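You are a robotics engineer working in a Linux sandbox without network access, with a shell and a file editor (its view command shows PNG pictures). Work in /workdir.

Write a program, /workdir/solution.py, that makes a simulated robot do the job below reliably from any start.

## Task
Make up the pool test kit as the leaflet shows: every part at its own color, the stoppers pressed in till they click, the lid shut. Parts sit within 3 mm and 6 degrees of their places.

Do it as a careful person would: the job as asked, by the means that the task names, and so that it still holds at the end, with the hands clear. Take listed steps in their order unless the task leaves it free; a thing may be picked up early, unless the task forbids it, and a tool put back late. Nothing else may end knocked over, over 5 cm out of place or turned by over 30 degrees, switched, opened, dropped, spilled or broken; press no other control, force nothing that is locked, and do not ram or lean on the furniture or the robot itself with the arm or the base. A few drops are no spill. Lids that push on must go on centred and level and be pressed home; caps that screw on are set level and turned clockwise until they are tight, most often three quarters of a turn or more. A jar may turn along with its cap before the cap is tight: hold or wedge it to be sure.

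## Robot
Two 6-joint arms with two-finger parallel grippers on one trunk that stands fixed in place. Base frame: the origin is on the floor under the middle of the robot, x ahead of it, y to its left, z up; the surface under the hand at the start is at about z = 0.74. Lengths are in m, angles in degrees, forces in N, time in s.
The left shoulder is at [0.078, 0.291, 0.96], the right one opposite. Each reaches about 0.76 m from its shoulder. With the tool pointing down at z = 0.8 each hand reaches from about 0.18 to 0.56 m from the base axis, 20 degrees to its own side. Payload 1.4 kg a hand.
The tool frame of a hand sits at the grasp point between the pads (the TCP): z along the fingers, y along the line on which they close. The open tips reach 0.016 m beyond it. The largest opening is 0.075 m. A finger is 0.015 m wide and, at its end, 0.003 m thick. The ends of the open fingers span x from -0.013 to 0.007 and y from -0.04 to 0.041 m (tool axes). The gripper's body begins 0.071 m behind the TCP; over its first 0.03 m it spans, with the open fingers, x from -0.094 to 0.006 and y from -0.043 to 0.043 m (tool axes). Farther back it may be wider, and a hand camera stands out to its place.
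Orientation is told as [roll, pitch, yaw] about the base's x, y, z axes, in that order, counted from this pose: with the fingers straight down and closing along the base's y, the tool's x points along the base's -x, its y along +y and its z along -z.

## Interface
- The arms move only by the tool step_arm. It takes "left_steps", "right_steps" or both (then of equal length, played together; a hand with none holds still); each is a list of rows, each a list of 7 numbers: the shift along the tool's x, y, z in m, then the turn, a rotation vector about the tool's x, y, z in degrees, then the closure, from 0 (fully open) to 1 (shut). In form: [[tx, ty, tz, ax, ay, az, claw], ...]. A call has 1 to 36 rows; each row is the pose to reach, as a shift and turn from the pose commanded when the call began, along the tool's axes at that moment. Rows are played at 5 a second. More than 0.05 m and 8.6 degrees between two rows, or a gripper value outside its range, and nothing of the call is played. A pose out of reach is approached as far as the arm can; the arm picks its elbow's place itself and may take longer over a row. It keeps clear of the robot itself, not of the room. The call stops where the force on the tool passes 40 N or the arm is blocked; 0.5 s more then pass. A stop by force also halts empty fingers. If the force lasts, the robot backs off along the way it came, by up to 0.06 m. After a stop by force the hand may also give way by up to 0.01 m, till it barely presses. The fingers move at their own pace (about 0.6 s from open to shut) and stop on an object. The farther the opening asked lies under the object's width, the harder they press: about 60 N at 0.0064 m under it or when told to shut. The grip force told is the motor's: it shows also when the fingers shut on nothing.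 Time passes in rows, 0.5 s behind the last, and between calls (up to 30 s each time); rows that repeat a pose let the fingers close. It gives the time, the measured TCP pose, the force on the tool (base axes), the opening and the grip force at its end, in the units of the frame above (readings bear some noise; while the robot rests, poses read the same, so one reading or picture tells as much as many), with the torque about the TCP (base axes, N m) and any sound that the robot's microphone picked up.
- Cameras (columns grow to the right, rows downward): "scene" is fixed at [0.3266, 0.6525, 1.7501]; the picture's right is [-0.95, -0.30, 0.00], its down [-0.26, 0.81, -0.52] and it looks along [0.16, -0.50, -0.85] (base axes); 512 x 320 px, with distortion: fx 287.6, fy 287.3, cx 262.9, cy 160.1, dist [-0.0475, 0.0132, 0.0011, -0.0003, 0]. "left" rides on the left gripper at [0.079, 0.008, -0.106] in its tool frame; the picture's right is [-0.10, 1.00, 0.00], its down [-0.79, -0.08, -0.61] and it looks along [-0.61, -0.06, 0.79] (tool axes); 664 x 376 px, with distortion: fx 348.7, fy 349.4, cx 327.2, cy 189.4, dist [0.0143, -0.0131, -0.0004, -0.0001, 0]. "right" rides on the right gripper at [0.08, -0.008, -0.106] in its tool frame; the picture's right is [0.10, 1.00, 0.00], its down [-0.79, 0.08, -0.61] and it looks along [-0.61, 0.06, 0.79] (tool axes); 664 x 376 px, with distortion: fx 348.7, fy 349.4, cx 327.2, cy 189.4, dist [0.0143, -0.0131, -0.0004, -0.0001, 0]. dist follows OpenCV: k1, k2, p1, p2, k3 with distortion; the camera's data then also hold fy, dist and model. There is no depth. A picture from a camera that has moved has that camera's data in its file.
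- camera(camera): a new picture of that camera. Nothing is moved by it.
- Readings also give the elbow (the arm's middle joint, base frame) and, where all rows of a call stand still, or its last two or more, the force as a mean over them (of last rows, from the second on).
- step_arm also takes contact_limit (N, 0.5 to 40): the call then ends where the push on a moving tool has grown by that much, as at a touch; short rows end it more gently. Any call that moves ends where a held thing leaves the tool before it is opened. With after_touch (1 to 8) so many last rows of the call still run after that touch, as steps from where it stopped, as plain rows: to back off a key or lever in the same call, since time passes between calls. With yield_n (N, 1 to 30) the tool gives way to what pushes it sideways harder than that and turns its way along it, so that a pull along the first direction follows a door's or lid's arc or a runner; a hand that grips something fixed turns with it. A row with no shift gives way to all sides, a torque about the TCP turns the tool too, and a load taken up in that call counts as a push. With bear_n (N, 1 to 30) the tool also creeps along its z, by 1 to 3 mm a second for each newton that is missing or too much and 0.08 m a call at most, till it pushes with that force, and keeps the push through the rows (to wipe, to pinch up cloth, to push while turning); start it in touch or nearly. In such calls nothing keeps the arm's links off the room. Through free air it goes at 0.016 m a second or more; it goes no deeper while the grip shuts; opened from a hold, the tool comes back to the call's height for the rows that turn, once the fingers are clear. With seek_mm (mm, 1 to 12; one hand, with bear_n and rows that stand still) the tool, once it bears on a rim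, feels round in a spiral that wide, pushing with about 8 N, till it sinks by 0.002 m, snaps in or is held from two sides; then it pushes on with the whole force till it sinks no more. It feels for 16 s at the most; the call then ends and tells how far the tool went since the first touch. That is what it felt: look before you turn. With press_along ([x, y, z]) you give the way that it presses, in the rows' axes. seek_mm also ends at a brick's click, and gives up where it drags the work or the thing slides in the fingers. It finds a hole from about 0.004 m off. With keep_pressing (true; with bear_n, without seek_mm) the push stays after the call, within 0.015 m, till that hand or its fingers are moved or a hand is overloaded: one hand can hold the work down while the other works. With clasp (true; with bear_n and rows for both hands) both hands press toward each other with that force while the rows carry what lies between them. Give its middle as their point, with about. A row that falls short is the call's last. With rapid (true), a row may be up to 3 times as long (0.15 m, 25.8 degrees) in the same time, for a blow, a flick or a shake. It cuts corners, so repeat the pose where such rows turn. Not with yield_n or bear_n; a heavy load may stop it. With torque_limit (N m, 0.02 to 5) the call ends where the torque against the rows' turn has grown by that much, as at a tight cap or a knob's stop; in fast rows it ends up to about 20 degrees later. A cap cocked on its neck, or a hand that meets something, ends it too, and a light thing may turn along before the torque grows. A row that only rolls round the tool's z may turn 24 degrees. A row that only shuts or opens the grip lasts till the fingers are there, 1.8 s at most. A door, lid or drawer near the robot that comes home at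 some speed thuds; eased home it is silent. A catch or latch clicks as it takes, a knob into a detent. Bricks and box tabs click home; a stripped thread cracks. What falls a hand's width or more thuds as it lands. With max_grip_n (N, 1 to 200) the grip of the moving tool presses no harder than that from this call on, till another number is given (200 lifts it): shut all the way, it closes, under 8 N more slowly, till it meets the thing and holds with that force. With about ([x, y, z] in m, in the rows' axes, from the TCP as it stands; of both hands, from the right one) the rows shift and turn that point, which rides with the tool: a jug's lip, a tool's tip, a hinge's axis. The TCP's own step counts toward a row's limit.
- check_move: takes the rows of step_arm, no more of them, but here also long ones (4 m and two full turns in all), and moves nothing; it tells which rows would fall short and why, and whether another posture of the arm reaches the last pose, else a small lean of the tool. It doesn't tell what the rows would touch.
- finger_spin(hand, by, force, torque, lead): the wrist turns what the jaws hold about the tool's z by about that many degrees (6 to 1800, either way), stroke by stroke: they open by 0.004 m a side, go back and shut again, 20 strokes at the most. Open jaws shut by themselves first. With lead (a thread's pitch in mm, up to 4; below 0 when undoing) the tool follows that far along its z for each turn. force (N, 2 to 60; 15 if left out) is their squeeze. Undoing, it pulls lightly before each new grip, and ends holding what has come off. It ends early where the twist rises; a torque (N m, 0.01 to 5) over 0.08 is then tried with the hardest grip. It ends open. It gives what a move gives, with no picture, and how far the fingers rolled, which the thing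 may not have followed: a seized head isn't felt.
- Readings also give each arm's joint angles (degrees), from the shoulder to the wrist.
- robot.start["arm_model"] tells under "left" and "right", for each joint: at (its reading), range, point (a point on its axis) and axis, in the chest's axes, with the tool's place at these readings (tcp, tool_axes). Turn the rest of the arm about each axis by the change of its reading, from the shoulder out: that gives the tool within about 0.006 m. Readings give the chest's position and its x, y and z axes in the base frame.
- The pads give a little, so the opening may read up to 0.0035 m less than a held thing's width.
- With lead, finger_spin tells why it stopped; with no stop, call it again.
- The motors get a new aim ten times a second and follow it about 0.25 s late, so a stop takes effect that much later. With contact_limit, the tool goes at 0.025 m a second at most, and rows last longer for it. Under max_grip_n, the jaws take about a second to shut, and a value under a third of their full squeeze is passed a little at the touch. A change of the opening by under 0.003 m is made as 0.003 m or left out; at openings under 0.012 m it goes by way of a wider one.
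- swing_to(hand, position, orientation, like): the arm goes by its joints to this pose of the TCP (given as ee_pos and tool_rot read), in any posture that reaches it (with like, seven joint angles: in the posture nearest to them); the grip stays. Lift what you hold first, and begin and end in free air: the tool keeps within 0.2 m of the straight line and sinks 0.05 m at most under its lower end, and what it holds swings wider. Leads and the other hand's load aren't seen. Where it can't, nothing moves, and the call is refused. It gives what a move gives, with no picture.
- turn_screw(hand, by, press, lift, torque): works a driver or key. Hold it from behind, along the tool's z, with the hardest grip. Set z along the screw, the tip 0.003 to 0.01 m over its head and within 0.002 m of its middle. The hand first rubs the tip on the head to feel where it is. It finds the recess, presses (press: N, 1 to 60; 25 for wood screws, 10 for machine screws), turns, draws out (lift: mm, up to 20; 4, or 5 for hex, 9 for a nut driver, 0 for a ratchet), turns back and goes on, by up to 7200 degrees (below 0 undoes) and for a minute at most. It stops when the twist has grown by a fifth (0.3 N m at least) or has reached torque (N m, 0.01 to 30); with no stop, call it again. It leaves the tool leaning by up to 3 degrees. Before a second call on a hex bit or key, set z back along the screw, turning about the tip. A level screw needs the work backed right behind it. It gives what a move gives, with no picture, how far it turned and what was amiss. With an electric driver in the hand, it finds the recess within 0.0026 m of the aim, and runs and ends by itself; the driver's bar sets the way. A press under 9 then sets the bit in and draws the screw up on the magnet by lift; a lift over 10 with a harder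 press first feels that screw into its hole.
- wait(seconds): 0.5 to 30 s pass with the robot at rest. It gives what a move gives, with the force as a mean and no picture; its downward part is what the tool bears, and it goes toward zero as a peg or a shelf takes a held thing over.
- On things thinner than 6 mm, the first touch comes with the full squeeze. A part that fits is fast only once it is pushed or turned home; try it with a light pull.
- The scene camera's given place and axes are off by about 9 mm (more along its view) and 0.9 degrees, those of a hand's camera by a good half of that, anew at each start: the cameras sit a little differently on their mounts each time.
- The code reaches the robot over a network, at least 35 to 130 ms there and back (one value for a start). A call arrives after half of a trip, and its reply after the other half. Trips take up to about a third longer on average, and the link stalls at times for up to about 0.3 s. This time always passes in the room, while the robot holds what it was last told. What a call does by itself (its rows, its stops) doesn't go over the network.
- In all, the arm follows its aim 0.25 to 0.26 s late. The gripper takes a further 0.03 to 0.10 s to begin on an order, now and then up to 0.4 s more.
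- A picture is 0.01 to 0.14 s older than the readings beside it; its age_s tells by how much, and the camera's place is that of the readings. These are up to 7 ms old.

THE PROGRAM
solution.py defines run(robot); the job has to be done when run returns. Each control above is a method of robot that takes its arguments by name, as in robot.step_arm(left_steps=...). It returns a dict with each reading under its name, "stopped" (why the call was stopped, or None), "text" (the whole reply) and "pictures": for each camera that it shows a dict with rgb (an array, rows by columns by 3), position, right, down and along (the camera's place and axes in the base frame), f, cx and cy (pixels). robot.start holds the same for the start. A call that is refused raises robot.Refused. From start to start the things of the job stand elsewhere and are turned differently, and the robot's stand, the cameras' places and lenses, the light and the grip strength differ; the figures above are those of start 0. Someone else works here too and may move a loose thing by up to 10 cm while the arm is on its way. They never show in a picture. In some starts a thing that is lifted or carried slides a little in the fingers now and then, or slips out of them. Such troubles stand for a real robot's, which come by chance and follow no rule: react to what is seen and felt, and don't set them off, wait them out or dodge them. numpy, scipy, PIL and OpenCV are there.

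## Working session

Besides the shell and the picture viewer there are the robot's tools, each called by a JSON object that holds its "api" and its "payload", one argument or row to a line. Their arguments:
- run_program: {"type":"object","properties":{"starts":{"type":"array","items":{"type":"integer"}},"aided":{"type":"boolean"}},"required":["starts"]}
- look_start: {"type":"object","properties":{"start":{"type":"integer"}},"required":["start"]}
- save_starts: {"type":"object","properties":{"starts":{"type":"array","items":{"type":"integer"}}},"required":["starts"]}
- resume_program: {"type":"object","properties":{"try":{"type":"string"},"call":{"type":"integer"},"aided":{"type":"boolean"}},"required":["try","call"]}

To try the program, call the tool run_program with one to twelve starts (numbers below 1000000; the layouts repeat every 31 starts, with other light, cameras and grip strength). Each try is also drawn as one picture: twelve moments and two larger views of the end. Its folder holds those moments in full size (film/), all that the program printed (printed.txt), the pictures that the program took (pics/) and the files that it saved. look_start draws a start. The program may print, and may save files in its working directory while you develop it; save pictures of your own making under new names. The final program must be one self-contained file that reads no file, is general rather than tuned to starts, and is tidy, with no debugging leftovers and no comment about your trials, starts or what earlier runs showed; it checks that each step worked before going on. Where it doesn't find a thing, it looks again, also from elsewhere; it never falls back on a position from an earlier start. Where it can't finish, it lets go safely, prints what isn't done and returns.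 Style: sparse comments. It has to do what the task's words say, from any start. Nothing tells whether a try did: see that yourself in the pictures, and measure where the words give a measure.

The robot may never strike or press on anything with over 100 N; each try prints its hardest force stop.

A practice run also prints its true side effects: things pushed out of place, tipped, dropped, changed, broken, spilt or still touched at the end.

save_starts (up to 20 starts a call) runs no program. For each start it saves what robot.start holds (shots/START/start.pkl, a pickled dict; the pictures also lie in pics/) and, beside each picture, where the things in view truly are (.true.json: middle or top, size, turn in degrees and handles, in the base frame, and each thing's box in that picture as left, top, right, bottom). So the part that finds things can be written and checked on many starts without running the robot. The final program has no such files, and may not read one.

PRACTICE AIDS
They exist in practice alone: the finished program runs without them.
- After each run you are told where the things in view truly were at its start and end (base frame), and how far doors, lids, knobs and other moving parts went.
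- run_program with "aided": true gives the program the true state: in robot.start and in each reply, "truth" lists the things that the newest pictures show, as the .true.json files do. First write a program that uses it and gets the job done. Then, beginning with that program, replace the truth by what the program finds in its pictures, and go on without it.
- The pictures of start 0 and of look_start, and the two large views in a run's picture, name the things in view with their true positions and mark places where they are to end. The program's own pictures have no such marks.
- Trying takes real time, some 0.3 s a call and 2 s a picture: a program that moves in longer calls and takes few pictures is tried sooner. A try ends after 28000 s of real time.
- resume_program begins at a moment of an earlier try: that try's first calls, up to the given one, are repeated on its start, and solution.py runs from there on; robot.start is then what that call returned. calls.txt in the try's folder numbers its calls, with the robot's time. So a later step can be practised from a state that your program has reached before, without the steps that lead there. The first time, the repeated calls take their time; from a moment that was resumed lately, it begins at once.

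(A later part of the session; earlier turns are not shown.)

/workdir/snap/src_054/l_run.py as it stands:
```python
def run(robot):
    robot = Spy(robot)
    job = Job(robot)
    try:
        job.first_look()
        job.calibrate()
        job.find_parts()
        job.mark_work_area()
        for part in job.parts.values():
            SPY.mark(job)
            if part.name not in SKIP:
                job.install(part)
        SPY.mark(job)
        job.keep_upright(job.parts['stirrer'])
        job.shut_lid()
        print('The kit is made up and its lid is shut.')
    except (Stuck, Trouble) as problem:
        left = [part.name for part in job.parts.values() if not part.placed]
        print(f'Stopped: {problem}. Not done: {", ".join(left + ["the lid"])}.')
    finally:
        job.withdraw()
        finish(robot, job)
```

```bash
cd /workdir && wc -l src/*.py
```

```text
   261 src/a_base.py
   177 src/b_vision.py
   136 src/c_case.py
   468 src/d_parts.py
   116 src/e_space.py
   218 src/f_arm.py
   162 src/g_survey.py
   163 src/h_plan.py
   238 src/i_job.py
   202 src/j_sight.py
   437 src/k_job.py
    24 src/l_run.py
  2602 total
```

```bash
cd /workdir && cat src/g_survey.py
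```

```text
# ---------------------------------------------------------------- the bench and how to look at it

SURVEYED = np.array([(x, y, TABLE + 0.035) for x in np.arange(0.18, 0.83, 0.04) for y in np.arange(-0.58, 0.61, 0.04)])


class Bench:
    def __init__(self, robot):
        self.arms = [Arm(robot, name) for name in ('left', 'right')]
        self.case, self.lid, self.free_depth = None, LID_OPEN, 0.24
        self.pictures = []
        self.random = np.random.default_rng(1)

    def other(self, arm):
        return self.arms[arm is self.arms[0]]

    def leaflet_space(self):
        """The back of the table, where the leaflet stands."""
        return solid(self.case, (self.free_depth, -0.08, 0), (0.6, 0.7, 0.32))

    def fixed_solids(self, arm, other_parked=False):
        other = self.other(arm)
        solids = arm_solids(other, home(other) if other_parked else other.joints)
        if self.case is None:
            return solids + [solid(shift(z=TABLE), (0.38, -1, 0), (1, 1, 0.21))]
        return solids + case_solids(self.case) + lid_solids(self.case, self.lid) + [self.leaflet_space()]

    def move(self, arm, goal):
        """Goes to these readings, over the heads of the things on the table."""
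        if not np.isfinite(goal).all():
            raise Trouble(f'out of the {arm.name} arm\'s reach')
        arm.case_seen = None
        obstacles = [[CROSSBAR], self.fixed_solids(arm), [table_solid(THINGS_TOP - 0.015)]]
        arm.follow(route(arm, goal, obstacles, self.random))
        if np.linalg.norm(arm.miss(arm.tool(goal))) > 0.012:  # dev
            debug('missed', arm.miss(arm.tool(goal)) * 1e3, np.degrees(goal), extras(arm.reply))

    def park(self, arm):
        if travel(arm.joints, home(arm)) > 0.1:
            self.move(arm, home(arm))

    def look(self, arm):
        self.pictures.append(arm.look())
        return self.pictures[-1]

    def views(self, arm, target, nearest, farthest, count=700, solids=()):
        """Joint readings and camera poses from which `target` shows in the free part of the picture."""
        def between(low, high):
            return self.random.uniform(low, high, count)
        offset = target - shoulder(arm.side)
        axes = tool_axes(np.arctan2(offset[1], offset[0]) + between(-1.6, 1.6), between(-0.6, 0.9), between(-0.3, 0.3))
        sight = unit(np.c_[between(-0.25, 0.25), between(-0.3, -0.12), np.ones(count)]) @ arm.lens[:3, :3].T
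        local = arm.lens[:3, 3] + between(nearest, farthest)[:, None] * sight
        joints = arm.joints_for(pose(axes, target - np.einsum('nij,nj->ni', axes, local)))
        joints = joints[(strain(joints) < 1) & (joint_margin(joints) > rad(5)) & (abs(arm.tool(joints)[:, 1, 3]) < 0.6)]
        solids = [*solids, *self.fixed_solids(arm, not solids), table_solid(THINGS_TOP)]
        joints = joints[room_for(arm, joints, 0.0, solids) > 0.025]
        return joints, arm.tool(joints) @ arm.lens

    def screens(self):
        """The big things that can stand in a camera's way."""
        half = CASE_HALF[1]
        return [solid(lid_frame(self.case, self.lid), (-LID_LENGTH, -half, 0), (0, half, LID_DEPTH)), KEEP_OUT[0]]

    def first_look(self):
        for arm in self.arms:
            arm.set_gap(0)
            self.park(arm)
        for x, y in itertools.product((0.42, 0.3, 0.55), (0.1, -0.1, 0.3, -0.3)):
            arm, target = self.arms[y < 0], np.array([x, y, TABLE])
            joints, _ = self.views(arm, target, 0.35, 0.45)
            if len(joints):
                self.park(self.other(arm))
                self.move(arm, joints[np.argmin(travel(arm.joints, joints))])
                fit = find_case(self.look(arm))
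                if fit:
                    self.case = standing(*fit.pose[:2, 3], yaw_of(fit.pose))
                    return
        raise Stuck('the case was not found')

    def coverage(self, arm, cameras, points, sharp, screens):
        """How well each point (columns) shows from each camera pose (rows) of this arm, its fingers shut."""
        sample_picture = next(p for p in self.pictures if p.arm is arm)
        local = apply(inv(cameras), points)
        shown = sample_picture.shows(sample_picture.project(local, np.eye(4)))
        shown &= unhidden(cameras[:, None, :3, 3], points, screens or self.screens())
        return shown * np.minimum(sharp / np.linalg.norm(local, axis=-1), 1) ** 2

    def survey(self, points, pictures=(), sharp=0.42, most=12, screens=None):
        """Takes pictures until every point has been seen well from two directions."""
        def directions(cameras):
            return unit(cameras[:, None, :3, 3] - points).astype(np.float32)

        options = []
        for arm in self.arms:
            targets = points[self.random.permutation(len(points))[:12]]
            found = [self.views(arm, target, 0.6 * sharp, 0.5, 1800 // len(targets)) for target in targets]
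            joints, cameras = (np.concatenate(column)[::2] for column in zip(*found))
            if len(joints):
                options.append([arm, joints, self.coverage(arm, cameras, points, sharp, screens), directions(cameras)])
        need, plan = np.full(len(points), 2.0), []

        def note(quality, direction):
            need[:] = np.maximum(need - quality, 0)
            for option in options:
                novelty = np.minimum(np.linalg.norm(option[3] - direction, axis=-1) / 0.4, 1)
                option[2] = option[2] * (1 - quality * (1 - novelty))

        for picture in pictures:
            camera = picture.camera[None]
            note(0.5 * self.coverage(picture.arm, camera, points, sharp, screens)[0], directions(camera)[0])
        while options and len(plan) < most:
            gains = [(np.minimum(option[2], need) * need).sum(1) for option in options]
            k = np.argmax([gain.max() for gain in gains])
            if gains[k].max() < 0.02 * len(points):
                break
            arm, joints, quality, direction = (options[k][0], *(column[gains[k].argmax()] for column in options[k][1:]))
            plan.append((arm, joints))
            note(quality, direction)
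        debug('survey', len(plan), (need > 0.5).mean(), (need > 1.2).mean())
        return [picture for arm in self.arms for picture in self.tour(arm, [q for a, q in plan if a is arm])]

    def tour(self, arm, views, claw=1.0):
        pictures = []
        if views:
            self.park(self.other(arm))
            arm.claw = claw
        while views:
            with contextlib.suppress(Trouble):
                self.move(arm, views.pop(np.argmin(travel(arm.joints, np.array(views)))))
            pictures.append(self.look(arm))
        return pictures

    def calibrate(self):
        sightings, fingers = [], {}
        wells = apply(self.case, np.array([well_centre(name) for name in ('teal', 'red', 'yellow', 'pink')]))
        for arm in self.arms:
            joints, cameras = self.views(arm, wells.mean(0), 0.22, 0.42, 3000)
            steep = unit(cameras[:, :3, 3] - wells.mean(0))[:, 2] > 0.62
            joints = joints[steep & unhidden(cameras[:, None, :3, 3], wells, self.screens()).all(1)]
            chosen = [joints[np.argmin(travel(joints, np.median(joints, 0)))]]
            while len(chosen) < 9:
                chosen.append(joints[np.argmax(np.min([np.linalg.norm(joints - q, axis=1) for q in chosen], 0))])
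            pictures = self.tour(arm, chosen[:1]) + self.tour(arm, chosen[1:], 0.0)
            fingers[arm] = fit_fingers(pictures)
            fits = [(picture, fit) for picture in pictures if (fit := find_case(picture))]
            debug(arm.name, len(joints), len(fits))
            if len(fits) < 3:
                raise Stuck(f'the {arm.name} hand does not see the case well enough')
            sightings += [(picture, inv(fit.pose) @ picture.camera, fit.information) for picture, fit in fits]
        self.case = calibrate(self.arms, sightings, self.case, fingers)
        for picture in self.pictures:
            picture.locate()
        self.balance_colours()

    def balance_colours(self):
        plate = apply(self.case, np.array([(0.028, y, PLATE) for y in (-0.091, -0.043, 0.003, 0.049, 0.095)]))
        for arm in self.arms:
            seen = [(p, p.project(plate)) for p in self.pictures if p.arm is arm and unit(p.eye - plate[2])[2] > 0.55]
            colours = np.concatenate([sample(p.rgb, pixels)[p.shows(pixels)] for p, pixels in seen])
            arm.balance = (200 / np.median(colours, 0)).astype(np.float32)
```

```bash
cd /workdir && cat src/i_job.py src/l_run.py
```

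```text
# ---------------------------------------------------------------- finding the parts

SEARCH_ORDER = ('yellow', 'orange', 'red', 'purple', 'blue', 'green', 'pink', 'black', 'brown', 'rack', 'block',
                'tube', 'white', 'teal stopper', 'yellow stopper', 'red stopper')
SURE, LIKELY = 0.68, 0.5


class Scene(Bench):
    """Where the parts are."""

    def __init__(self, robot):
        super().__init__(robot)
        self.parts = make_parts()
        self.rack = Rack(self.parts)

    def things(self, *without):
        return [piece for part in (*self.parts.values(), self.rack)
                if part.pose is not None and not part.lost and part not in without for piece in part.solids(part.pose)]

    def base_of(self, part):
        return part.host.pose if part.host else self.case

    def seat_of(self, part):
        return self.base_of(part) @ part.seat

    def set_case(self, frame):
        frame = standing(*frame[:2, 3], yaw_of(frame))
        for part in self.parts.values():
            if part.sunk:
                part.pose = frame @ inv(self.case) @ part.pose
        self.case = frame

    def note(self, thing, frame):
        thing.pose, thing.lost = frame, False
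        if thing is self.rack:
            for part, place in self.rack.members.items():
                self.note(part, frame @ place)
        if frame[1, 3] > self.case[1, 3] - 0.12:
            self.free_depth = max(self.free_depth, apply(inv(self.case), frame[:3, 3])[0] + 0.055)

    def searcher(self, pictures, middle=None, radius=1.0):
        low, high = np.array([0.12, -0.66]), np.array([0.88, 0.66])
        if middle is not None:
            low, high = np.maximum(low, middle[:2] - radius), np.minimum(high, middle[:2] + radius)
        return Search(pictures, low, high, self.screens() + [case_box(self.case)])

    def opaque(self, *without):
        return self.screens() + [case_box(self.case)] + self.things(self.parts['block'], self.parts['tube'], *without)

    def candidates(self, search, thing, lying=False):
        own = [thing, *self.rack.members] if thing is self.rack else [thing]
        taken, search.screens = self.things(*own) + [case_box(self.case)], self.opaque(*own)
        found = search.find(thing, taken)
        if lying and thing is not self.rack:
            found += [(share - 0.05, frame) for share, frame in search.find(thing, taken, True)]
        found = [(share + thing.faint - 0.1 * (clearance(frame[None, :3, 3], 0.01, [self.leaflet_space()]) < 0), frame)
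                 for share, frame in found]
        return sorted(found, key=lambda result: -result[0])

    def look_around(self, middle, radius, most):
        grid = np.linspace(-radius, radius, 7)
        points = np.array([(middle[0] + x, middle[1] + y, TABLE + 0.035) for x in grid for y in grid])
        return self.survey(points[clearance(points[:, None], 0.0, [case_box(self.case)]) > 0], sharp=0.28, most=most)

    def pin_down(self, thing, found, earlier=()):
        """Takes the best candidate if it is beyond doubt, or else the one that a closer look bears out.

        With the earlier pictures of a thing that has been lost, it may also be lying.
        """
        debug(' candidates', thing.name, [f'{s:.2f} {f[0,3]:.3f},{f[1,3]:.3f} {lean_of(f):.0f}' for s, f in found[:3]])
        if not found:
            return
        most, best = found[0]
        rivals = [frame for share, frame in found[1:] if share >= most - 0.12]
        if most > SURE and np.all([np.linalg.norm((rival - best)[:3, 2:], axis=0) < (0.5, 0.03) for rival in rivals]):
            self.note(thing, best)
            return
        closer = []
        for share, frame in found[:3]:
            if share > max(0.25, most - 0.25) and not any(share > SURE for share, _ in closer):
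                middle = apply(frame, thing.height / 2 * UP)
                pictures = self.look_around(middle, 0.02, 3)
                if pictures:
                    search = self.searcher([*pictures, *earlier], middle, 0.11)
                    closer += self.candidates(search, thing, bool(earlier))[:1]
        debug(' closer', [f'{s:.2f} {f[0,3]:.3f},{f[1,3]:.3f} {lean_of(f):.0f}' for s, f in closer])
        share, frame = max(closer + found[:1], key=lambda result: result[0])
        if share > LIKELY:
            self.note(thing, frame)

    def find_parts(self):
        self.survey(SURVEYED, self.pictures)
        search = self.searcher(self.pictures[:])
        things = [self.parts.get(name, self.rack) for name in SEARCH_ORDER]
        for thing in things:
            self.pin_down(thing, self.candidates(search, thing))
        for thing in things:
            if thing.lost:
                self.find_again(thing)

    def find_again(self, part):
        """Looks near where the part was last, then ever farther."""
        thing = self.rack if part in self.rack.members else part
        thing.lost, thing.sunk, pictures = True, False, []
        for radius in (1.0, 1.0) if thing.pose is None else (0.12, 0.25, 1.0):
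            if radius < 1:
                middle = apply(thing.pose, thing.height / 2 * UP)
                pictures += self.look_around(middle, radius, 6)
                search = self.searcher(pictures, middle, radius + 0.1)
            else:
                pictures += self.survey(SURVEYED)
                search = self.searcher(pictures)
            self.pin_down(thing, self.candidates(search, thing, True), pictures)
            if not thing.lost:
                part.sought = True
                return
        raise Stuck(f'the {thing.name} was not found')

    def mark_work_area(self):
        """Notes the stretch of the table, in the case's frame, that the kit takes up at first."""
        points = [apply(inv(self.case) @ part.pose, part.spheres()[:, :3])[:, :2] for part in self.parts.values()]
        points = np.concatenate([*points, [CASE_HALF, -CASE_HALF]])
        self.work_area = np.array([points.min(0) - 0.015, points.max(0) + 0.015])

    def free_places(self, part, stance, count):
        """Clear and handy poses in the work area for the part: between the arms, near it, then well spread."""
        cells = np.array([(x, y, TABLE) for x in np.arange(0.2, 0.6, 0.02) for y in np.arange(-0.5, 0.5, 0.02)])
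        reach = np.min([np.linalg.norm((cells - shoulder(arm.side))[:, :2], axis=1) for arm in self.arms], 0)
        body = part.spheres()
        points = cells[:, None] + apply(stance, body[:, :3])
        flat = apply(inv(self.case), points)[..., :2]
        usable = ((flat > self.work_area[0]) & (flat < self.work_area[1])).all((1, 2)) & (reach > 0.2) & (reach < 0.46)
        shadow = solid(self.case, (*-CASE_HALF, 0), (0.5, CASE_HALF[1], RIM))
        room = clearance(points[usable], body[:, 3] + 0.01, self.things(part) + [shadow]) + 0.01
        cells = cells[usable][room > max(0.7 * room.max(initial=0), 0.012)]
        if not len(cells):
            return []
        spots = [cells[np.argmin(np.linalg.norm(cells[:, :2] - near, axis=1))] for near in ((0.3, 0), part.pose[:2, 3])]
        while len(spots) < min(count, len(cells)):
            spots.append(cells[np.argmax(np.min([np.linalg.norm(cells - spot, axis=1) for spot in spots], 0))])
        return [shift(*spot) @ stance for spot in spots]


# ---------------------------------------------------------------- planning

EASY, RELAY_COST, LID_COST = 6.0, 4.0, 5.0
LID_ANGLES = rad(np.r_[110:-1:-5, -2])
LOWERED_STEPS = 18


class Planner(Scene):
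    def surroundings(self, arm, part, lid=LID_OPEN, other_joints=None):
        other = self.other(arm)
        return (self.things(part, part.host, self.rack) + [CROSSBAR, self.leaflet_space()]
                + lid_solids(self.case, lid) + arm_solids(other, home(other) if other_joints is None else other_joints))

    def socket(self, part):
        return case_solids(self.case) + (part.host.solids(part.host.pose) if part.host else [])

    def table_reaches(self, arm, part, frame, grips, solids, skew=(0, 0, 0)):
        rack = self.rack.solids(self.rack.pose)
        if part.sunk:
            return reaches(arm, part, frame, grips, solids + rack, self.socket(part), part.depth)
        solids = solids + self.socket(part)
        if part in self.rack.members:
            return reaches(arm, part, frame, grips, solids, rack, self.rack.height)
        return reaches(arm, part, frame, grips, solids + rack, skew=skew)

    def pick_reaches(self, part, grips):
        """Each arm's Reach for each grip; where the open lid is in the way, the other arm holds it lowered."""
        def with_solids(arm, solids):
            found = self.table_reaches(arm, part, part.pose, grips, solids)
            for skew in part.skews if costs_of(found).min() > 2 and lean_of(part.pose) < 0.3 and not part.sunk else ():
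                found = better_of(found, self.table_reaches(arm, part, part.pose, grips, solids, skew),
                                  2 + abs(skew[0]) / 4 + abs(skew[2]) / 12)
            return found

        found = [with_solids(arm, self.surroundings(arm, part)) for arm in self.arms]
        if min((costs_of(mine) + costs_of(grips)).min() for mine in found) > LID_COST:
            for k, arm in enumerate(self.arms):
                other = self.other(arm)
                path, _ = self.way_for_lid(other, LID_ANGLES[:LOWERED_STEPS])
                if len(path) > LOWERED_STEPS / 2:
                    solids = self.surroundings(arm, part, LID_ANGLES[len(path) - 1], other.joints_for(path[-1]))
                    found[k] = better_of(found[k], with_solids(arm, solids), LID_COST, lid_lowered=True)
        return found[0] + found[1]

    def seat_reaches(self, arm, part, grips, wanted):
        solids = self.surroundings(arm, part) + self.rack.solids(self.rack.pose)
        found = np.array([Reach() for _ in grips])
        for drop, cost in part.drops:
            chosen = np.flatnonzero(wanted & (costs_of(found) > cost))
            if len(chosen):
                raised = reaches(arm, part, shift(z=drop) @ self.seat_of(part), [grips[k] for k in chosen], solids,
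                                 self.socket(part), part.depth - drop, False)
                found[chosen] = better_of(found[chosen], raised, cost, drop=drop)
        return found

    def way_for_lid(self, arm, angles):
        other = self.other(arm)
        solids = self.things() + wall_solids(self.case) + arm_solids(other, home(other)) + [CROSSBAR, table_solid()]
        return lid_path(arm, self.case, angles, solids)

    def first_hop(self, part, grips, entry):
        """Chooses among all arms and grips, which cost `entry` to get, and where to bring the part with it.

        Where no grip suits the seat, the part is first stood on the table and gripped anew.
        Gives the choice's index, the Reach for letting go, and whether that is at the seat.
        """
        def at_seat(wanted):
            return [reach for arm, mine in zip(self.arms, wanted.reshape(2, -1))
                    for reach in self.seat_reaches(arm, part, grips, mine)]

        own, least = np.tile(costs_of(grips), 2), entry.min()
        stations = [at_seat(entry + own < least + EASY)]
        onward = costs_of(stations[0])[None]
        for lying in (False, True):
            if (entry + own + onward).min() > least + (30 if lying else EASY):
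                if not lying:
                    stations = [at_seat(np.isfinite(own))]
                for stance in part.stances(30)[lying] if lying or part.stands else ():
                    for frame in self.free_places(part, stance, 9 if part.round and not lying else 5):
                        stations.append([reach for arm in self.arms for reach in self.table_reaches(
                            arm, part, frame, grips, self.surroundings(arm, part))])
                costs = onward = np.array([costs_of(station) for station in stations])
                rest = np.r_[0, np.full(len(costs) - 1, np.inf)]
                for _ in range(4):
                    onward = costs + rest[:, None]
                    rest[1:] = RELAY_COST + (costs[1:] + own + onward.min(0)).min(1)
        totals = entry + own + onward
        station, choice = np.unravel_index(totals.argmin(), totals.shape)
        debug(' plan', totals.min(), 'entry', entry[choice], 'own', own[choice], 'station', station, len(stations))
        if not np.isfinite(totals.min()):
            part.lost = True
            raise Trouble('no grip brings it to its place')
        return choice, stations[station][choice], station == 0


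def run(robot):
    robot = Spy(robot)  # dev
    job = Job(robot)
    try:
        job.first_look()
        job.calibrate()
        job.find_parts()
        job.mark_work_area()
        for part in job.parts.values():
            SPY.mark(job)  # dev
            if part.name in SKIP: continue  # dev
            job.install(part)
        SPY.mark(job)  # dev
        job.keep_upright(job.parts['stirrer'])
        job.shut_lid()
        print('The kit is made up and its lid is shut.')
    except Exception as problem:
        debug(traceback.format_exc())
        left = [part.name for part in job.parts.values() if not part.placed]
        print(f'Stopped: {problem}. Not done: {", ".join(left + ["shutting the lid"])}.')
    job.withdraw()
    finish(robot, job)  # dev
```

```bash
cd /workdir && cat src/k_job.py
```

```text
# ---------------------------------------------------------------- the job

# Where to dab a part down, in mm along and across the fingers' plane, until it finds its way in.
DABS = [(0, 0), (0, 0), (-1.7, 0), (1.7, 0), (0, 1.5), (0, -1.5),
        (-2.5, 1.7), (2.5, -1.7), (2.5, 1.7), (-2.5, -1.7), (-4, 0), (4, 0)]
MOST_FAILURES = 5
# A hand that leans more than this shoves the case along when it presses.
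STEEPEST_PRESS = rad(48)


def centred(part, grip, held):
    """The part's pose in the tool once the fingers have shut on it."""
    return step(six_of(unspun(part, held, inv(grip.tool)) @ grip.tool) * [1, 0, 1, 0, 1, 0]) @ inv(grip.tool)


def shifted(tool, shifts):
    return [shift(*offset) @ tool for offset in shifts]


def clicked(arm):
    return 'snap' in arm.sounds or 'click' in arm.sounds


class Job(Gauge):
    def __init__(self, robot):
        super().__init__(robot)
        self.grips = {part: grips_for(part, part.holds) for part in self.parts.values()}
        self.part, self.width, self.lid_holder, self.lid_way = None, None, None, []

    def find_case_again(self):
        arm, self.watcher = self.carrier or self.arms[0], None
        self.back_off(arm)
        self.park(self.other(arm))
        joints, _ = self.views(arm, apply(self.case, PLATE * UP), 0.3, 0.45)
        for goal in [arm.joints, *joints[:6]]:
            self.move(arm, goal)
            fit = find_case(self.look(arm))
            if fit:
                self.set_case(fit.pose)
                return
        raise Stuck('the case was not found again')

    def back_off(self, arm):
        """Leaves by the way that the hand came."""
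        way, arm.way_out = [tool for tool in arm.way_out if tool[2, 3] > arm.tool()[2, 3] + 0.004], []
        if way:
            arm.glide(way)

    def still_held(self):
        return self.carrier.gap > 0.0015 and -0.0055 < self.carrier.gap - self.width < 0.004

    def check_held(self):
        if not self.still_held():
            raise Trouble('the part is not in the fingers')

    # ---- taking

    def fetch(self, part):
        if lean_of(part.pose) > 0.5:
            self.grips[part] = grips_for(part, part.holds, fallen=True)
        grips = self.grips[part]
        options = self.pick_reaches(part, grips)
        choice, _, _ = self.first_hop(part, grips, costs_of(options))
        arm, grip, reach = self.arms[choice // len(grips)], grips[choice % len(grips)], options[choice]
        debug(part.name, arm.name, 'tilt', np.degrees(np.arccos(-grip.tool[2, 2])), grip.width, 'lid', reach.lid_lowered, 'open', reach.opening)
        if reach.lid_lowered:
            self.park(arm)
            self.lower_lid(self.other(arm), LID_ANGLES[:LOWERED_STEPS])
        else:
            self.park(self.other(arm))
        arm.claw = 1 - reach.opening / WIDEST
        self.move(arm, arm.joints_for(shift(*reach.empty[-1]) @ reach.tool))
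        tool = self.reach_for(arm, part, reach)
        self.held = centred(part, grip, inv(arm.tool()) @ tool @ inv(grip.tool))
        self.gripped = self.held, spread_at(FRESH, self.held)
        arm.set_gap(0, max_grip_n=part.squeeze)
        debug(' gap', arm.gap * 1e3, arm.force)
        self.carrier, self.width = arm, grip.width
        if not self.still_held():
            self.carrier = None
            arm.shunned.append(tool)
            arm.set_gap(reach.opening)
            raise Trouble('the fingers missed it')
        self.rack.members.pop(part, None)
        body, part.sunk = part.spheres(), False
        arm.load, arm.weight = np.c_[apply(self.held, body[:, :3]), body[:, 3]], part.weight
        arm.way_out = shifted(tool, reach.laden)
        self.back_off(arm)

    def tool_for(self, part, seen, reach):
        """The planned grip on the part as it is seen, unless that calls for a new plan."""
        change = six_of(inv(part.pose) @ seen)
        if np.linalg.norm(change[:3]) > 0.014 or np.linalg.norm(change[3:]) > rad(12):
            self.note(part, seen)
            raise Trouble('it was not as it had been seen')
        return seen @ inv(part.pose) @ reach.tool

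    def reach_for(self, arm, part, reach):
        """Brings the open fingers round the part by sight; gives the tool's pose for the grip."""
        screens = self.things(part, part.host) + wall_solids(self.case) + self.screens() + self.socket(part) * part.sunk
        sure, part.sought = part.sought or part.sunk, False
        seen, fit = self.sight(arm.look(), part, part.pose, screens)
        if fit.share + part.faint < 0.45 or fit.hits < 10:
            if not sure:
                part.lost = True
                raise Trouble('it was not where it had been')
            seen = part.pose
        tool = self.tool_for(part, seen, reach)
        part.lost, arm.way_out = True, shifted(tool, reach.empty)
        arm.glide(arm.way_out[-2::-1])
        arm.settle(tool, 0.002)
        seen, fit = self.sight_any_way_up(arm.look(), part, seen, screens)
        if fit.share < 0.15 and fit.tried > 12 and not sure:
            raise Trouble('it was not between the fingers')
        if fit.share > 0.55 and fit.hits > 12:
            tool = self.tool_for(part, seen, reach)
            arm.settle(tool, 0.0025)
        if lean_of(seen) > 1 and part.half[1] < 0.008:
            arm.glide([shift(z=-0.004) @ tool], touching=True)
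        return tool

    # ---- placing

    def let_go(self, part, reach):
        arm = self.carrier
        arm.ease()
        part.pose, part.lost = arm.tool() @ self.held, False
        self.carrier, arm.load, arm.weight = None, np.zeros((0, 4)), 0.0
        arm.way_out = shifted(arm.tool(), reach.empty)
        arm.set_gap(reach.opening)
        self.back_off(arm)

    def approach(self, arm, reach):
        self.park(self.other(arm))
        way = shifted(reach.tool, reach.laden)
        self.move(arm, arm.joints_for(way[-1]))
        arm.way_out = way

    def deliver(self, part, watched):
        arm = self.carrier
        picture = arm.look()
        self.check_held()
        watched |= self.measure_held(picture, part)
        if self.lid_holder:
            tool = arm.tool()
            self.move(arm, tucked(arm, rad(25) * arm.side, 0.34, max(tool[2, 3], 0.92), lean_of(-tool)))
            self.raise_lid()
        grips = [Grip(inv(self.held), self.width), *self.grips[part]]
        entry = np.full(len(self.arms) * len(grips), np.inf)
        entry[self.arms.index(arm) * len(grips)] = 0
        _, reach, at_seat = self.first_hop(part, grips, entry)
        self.approach(arm, reach)
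        if at_seat:
            self.insert(arm, part, reach, watched)
        else:
            self.set_down(arm, part, reach)

    def set_down(self, arm, part, reach):
        goal = reach.tool @ self.held
        arm.glide(arm.way_out[-2:0:-1] + [shift(z=0.012) @ reach.tool])
        self.measure_held(arm.look(), part)
        self.check_held()
        arm.glide([shift(z=z) @ goal @ inv(self.held) for z in (0.004, -0.007)], 0.005, touching=True)
        debug(' set', arm.miss(goal @ inv(self.held)) * 1e3)
        self.let_go(part, reach)
        part.pose = shift(*(part.pose - goal)[:2, 3]) @ goal

    def aim_at(self, arm, part, goal):
        """The tool's pose, by sight, that brings the held part to `goal`, a pose in its seat."""
        picture = arm.look()
        self.check_held()
        self.measure_held(picture, part)
        if not self.sight_case(picture, part.solids(picture.tool @ self.held) + self.things(part)):
            self.find_case_again()
            raise Trouble('the case was not where it had been')
        if self.watcher:
            self.measure_from_side(part)
            self.measure_held(picture, part)
        tool = self.sight_seat(picture, part, picture.tool @ self.held) @ goal @ inv(self.held)
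        debug(' rel', six_of(inv(tool @ self.held) @ picture.tool @ self.held) * 1e3)
        return tool

    def dab(self, arm, tool, rim):
        """Sets the part down lightly at and round its mouth; gives the tool's pose with which it went in, or None."""
        across = unit(tool[:3, 1] * [1, 1, 0])
        lag = np.zeros(3)
        for a, b in DABS:
            offset = (a * np.cross(UP, across) + b * across) * MM
            aim = shift(*offset + lag) @ tool
            arm.play(arm.joints_for(np.array([shift(z=rim + z * MM) @ aim for z in (5, 5, 2, -2, -6, -10, -10)])), True)
            landed = -arm.miss(tool, self.held[:3, 3])
            debug(' dab', (a, b), (landed - rim * UP) * 1e3, arm.force)
            self.check_held()
            if landed[2] < rim - min(0.005, 0.55 * rim):
                return aim
            lag += 0.25 * (offset - landed) * [1, 1, 0]
        return None

    def press_till_click(self, arm, tool):
        """Pushes ever harder, but not on a stopper that rides on its rim, nor on one that gives way."""
        start = arm.tool()
        for depth in np.arange(0.02, 0.12, 0.008):
            riding = arm.force[2] > 11 and arm.miss(tool)[2] < -0.003
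            if clicked(arm) or arm.force[2] > 28 or riding or np.linalg.norm(arm.miss(start)) > 0.008:
                break
            arm.send(in_steps([arm.aim, forward(arm.side, arm.joints_for(shift(z=-depth) @ tool))[0]], 0.008))
            debug(' press', depth, arm.miss(tool) * 1e3, arm.force, arm.sounds)

    def insert(self, arm, part, reach, watched):
        goal, rim = inv(self.seat_of(part)) @ reach.tool @ self.held, part.depth - reach.drop
        arm.glide([tool for tool in arm.way_out[-2::-1] if tool[2, 3] > reach.tool[2, 3] + rim + 0.02]
                  + [shift(z=rim + 0.02) @ reach.tool])
        arm.sounds = ''
        for attempt in range(2):
            if (watched or attempt) and not self.watcher:
                self.post_watcher(arm, part, shifted(reach.tool, [(0, 0, 0), reach.laden[-1], reach.empty[-1]]))
            arm.glide([shift(z=rim + 0.006) @ self.aim_at(arm, part, goal)], 0.007)
            tool = self.dab(arm, self.aim_at(arm, part, goal), rim)
            if tool is not None:
                arm.glide([shift(z=-0.007 * (not reach.drop)) @ tool], 0.006, touching=True)
                debug(' down', arm.miss(tool) * 1e3, arm.force)
                if part.clicks and lean_of(-tool) < STEEPEST_PRESS:
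                    self.watcher = None
                    self.park(self.other(arm))
                    self.press_till_click(arm, tool)
                if clicked(arm) or arm.miss(tool)[2] > (-0.002 if part.clicks else -0.007):
                    break
            arm.ease()
            arm.glide([shift(z=reach.tool[2, 3] + rim + 0.02 - arm.tool()[2, 3]) @ arm.tool()])
        else:
            arm.shunned.append(reach.tool)
            self.find_case_again()
            raise Trouble('it did not go in')
        self.check_held()
        self.let_go(part, reach)
        part.pose, part.sunk = self.seat_of(part), True
        self.check_seated(arm, part)

    def check_seated(self, arm, part):
        for pressed in (False, True):
            if part.clicks and clicked(arm):
                break
            offset = None if part.clicks else self.seating(arm, part)
            if offset is None:
                self.find_case_again()
                offset = self.inspect(part)
            if offset is None:
                part.lost = True
                raise Trouble('it is not seen in its place')
            if lean_of(offset) > part.most_lean or offset[2, 3] > 0.8 * part.depth + 0.002:
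                part.pose = self.seat_of(part) @ offset
                raise Trouble('it sits askew')
            if pressed and part.clicks:
                part.pose = self.seat_of(part) @ offset
                raise Trouble('it did not click')
            if pressed or offset[2, 3] < 0.004 and not part.clicks:
                break
            arm = self.press_home(part, offset[2, 3])
        part.placed = True

    def press_home(self, part, height):
        """Presses with the shut fingertips on the top of a part that stands this much too high."""
        top = (0, 0, part.height + FINGER_TIP - PAD[2])
        grips = grips_for(part, [(yaw, top, 0.0, 0) for yaw in ((0,) if part.round else (0, 90, 180, 270))])
        options = [(grip.cost + reach.cost, arm, reach) for arm in self.arms for grip, reach in zip(grips, reaches(
            arm, part, part.pose, grips, self.surroundings(arm, part), self.socket(part), part.depth, False))]
        cost, arm, reach = min(options, key=lambda option: option[0])
        if not np.isfinite(cost):
            raise Trouble('it cannot be pressed home')
        self.watcher = None
        self.park(self.other(arm))
        arm.claw = 1.0
        self.move(arm, arm.joints_for(shift(*reach.empty[-1]) @ reach.tool))
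        tool = inv(self.case) @ reach.tool
        self.sight_case(arm.look(), self.things())
        tool = arm.case_seen[0] @ tool
        over = shift(z=height + 0.008) @ tool
        arm.way_out, arm.sounds = shifted(over, reach.empty), ''
        arm.glide([arm.way_out[-2], over])
        arm.settle(over, 0.0015)
        arm.glide([shift(z=-0.015) @ tool], 0.006, touching=True)
        if part.clicks:
            self.press_till_click(arm, shift(z=0.002) @ tool)
        arm.ease()
        self.back_off(arm)
        return arm

    def recover(self):
        """Brings the hands clear after a step has failed, and notes what has become of the part."""
        arm, part = self.carrier, self.part
        if arm:
            arm.read(arm.robot.wait(seconds=1))
            if not self.still_held():
                part.pose = standing(*apply(arm.tool() @ self.held, part.height / 2 * UP)[:2])
                self.carrier, arm.load, arm.weight = None, np.zeros((0, 4)), 0.0
        for arm in self.arms:
            self.back_off(arm)
        if self.lid_holder and not self.carrier:
            self.park(self.other(self.lid_holder))
            self.raise_lid()

    def install(self, part):
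        for arm in self.arms:
            arm.shunned = []
        self.part, failures, with_this_grip = part, 0, 0
        for _ in range(24):
            self.watcher = None
            try:
                if with_this_grip == 2:
                    with_this_grip = 0
                    self.put_down(part)
                    part.lost = True
                elif self.carrier:
                    self.deliver(part, part.snug or failures > 1)
                elif part.lost:
                    self.find_again(part)
                else:
                    self.fetch(part)
            except Trouble as trouble:
                print(f'{part.name}: {trouble}.')
                failures += 1
                with contextlib.suppress(Trouble):
                    self.recover()
                with_this_grip += 1
            with_this_grip *= bool(self.carrier)
            if self.lid == 0:
                raise Stuck('the lid fell shut')
            if part.placed or failures > MOST_FAILURES:
                break
        if not part.placed:
            raise Stuck(f'the {part.name} could not be put in its place')

    def keep_upright(self, part):
        """Sets a part in anew if later work has made it lean."""
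        offset = self.inspect(part)
        if offset is not None and lean_of(offset) > part.most_lean:
            print(f'{part.name}: it has come to lean.')
            part.pose, part.placed = self.seat_of(part) @ offset, False
            self.install(part)

    def put_down(self, part):
        """Stands or lays the held part on a free spot, or else lowers it onto one as it is."""
        arm, grips = self.carrier, [Grip(inv(self.held), self.width)]
        for lying in (False, True)[not part.stands:]:
            for frame in [frame for stance in part.stances(30)[lying] for frame in self.free_places(part, stance, 9)]:
                reach, = self.table_reaches(arm, part, frame, grips, self.surroundings(arm, part))
                if np.isfinite(reach.cost):
                    with contextlib.suppress(Trouble):
                        self.approach(arm, reach)
                        return self.set_down(arm, part, reach)
        body = arm.spheres()
        for frame in self.free_places(part, pose((arm.tool() @ self.held)[:3, :3], 0.02 * UP), 9):
            tool = shift(z=0.15) @ frame @ inv(self.held)
            low = shift(z=TABLE + 0.002 - (apply(tool, body[:, :3])[:, 2] - body[:, 3]).min()) @ tool
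            if np.isfinite(strain(arm.joints_for(np.array([tool, low])))).all():
                self.move(arm, arm.joints_for(tool))
                arm.glide([low], 0.01)
                return self.let_go(part, Reach(opening=self.width + 0.02, empty=[0.08 * UP]))

    def withdraw(self):
        """Lets go of whatever the hands still hold and takes them clear."""
        if self.carrier:
            with contextlib.suppress(Trouble):
                self.put_down(self.part)
        if self.lid_holder:
            with contextlib.suppress(Trouble):
                self.raise_lid()
        for action, arm in itertools.product((self.back_off, self.park), self.arms):
            with contextlib.suppress(Trouble):
                action(arm)

    # ---- the lid

    def lower_lid(self, arm, angles):
        """Pinches the tab and leads the lid through these angles, as far as the arm can."""
        path, _ = self.way_for_lid(arm, angles)
        if len(path) <= LOWERED_STEPS / 2:
            raise Trouble('the tab is out of reach')
        arm.claw = 0.0
        way = [path[0] @ shift(z=-back) for back in (0, 0.03, 0.07)]
        self.move(arm, arm.joints_for(way[-1]))
        arm.way_out = way
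        arm.glide(way[-2::-1])
        arm.settle(path[0], 0.002)
        arm.set_gap(0, max_grip_n=8)
        debug(' tab', arm.gap, len(path))
        if abs(arm.gap - TAB_WIDTH) > 0.006:
            arm.set_gap(WIDEST)
            self.back_off(arm)
            self.find_case_again()
            raise Trouble('the fingers missed the tab')
        self.lid_holder, self.lid_way, self.lid, arm.way_out = arm, path, angles[len(path) - 1], []
        arm.glide(path[1:-2] + in_steps(path[-3:], 0.0015), 0.012, touching=True)
        debug(' led', arm.gap, arm.miss(path[-1]) * 1e3, arm.force, extras(arm.reply))
        if np.linalg.norm(arm.miss(path[-1])) > 0.03 or abs(arm.gap - TAB_WIDTH) > 0.006:
            self.raise_lid()
            if self.lid == LID_OPEN:
                self.find_case_again()
            raise Trouble('the lid did not follow the hand')

    def release_lid(self, angle, way_out):
        arm, self.lid_holder, self.lid = self.lid_holder, None, angle
        arm.ease()
        arm.set_gap(0.066)
        debug(' released', arm.sounds)
        with contextlib.suppress(Trouble):
            arm.glide([shift(*way_out) @ arm.tool()], 0.01)
        self.park(arm)

    def raise_lid(self):
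        arm = self.lid_holder
        nearest = np.argmin([np.linalg.norm(arm.miss(tool)) for tool in self.lid_way])
        arm.glide(self.lid_way[nearest::-1], 0.012, touching=True)
        debug(' raised', arm.gap, arm.miss(self.lid_way[0]) * 1e3, arm.force, extras(arm.reply))
        slipped = abs(arm.gap - TAB_WIDTH) > 0.006
        self.release_lid(LID_OPEN, -0.03 * arm.tool()[:3, 2])
        if slipped and not self.tab_shows(LID_OPEN):
            self.lid = 0.0

    def shut_lid(self):
        for _ in range(4):
            ways = [(*self.way_for_lid(arm, LID_ANGLES), arm) for arm in self.arms]
            _, _, arm = min(ways, key=lambda way: way[1] - len(way[0]))
            try:
                self.park(self.other(arm))
                arm.sounds = ''
                self.lower_lid(arm, LID_ANGLES)
                self.release_lid(0.0, 0.06 * UP)
            except Trouble as trouble:
                print(f'lid: {trouble}.')
                self.recover()
            if self.lid == 0 and (self.tab_shows(0.0) or not self.tab_shows(LID_OPEN) and self.tab_shows(0.0)):
                return
            self.lid = LID_OPEN
        raise Stuck('the lid is not seen shut')
```

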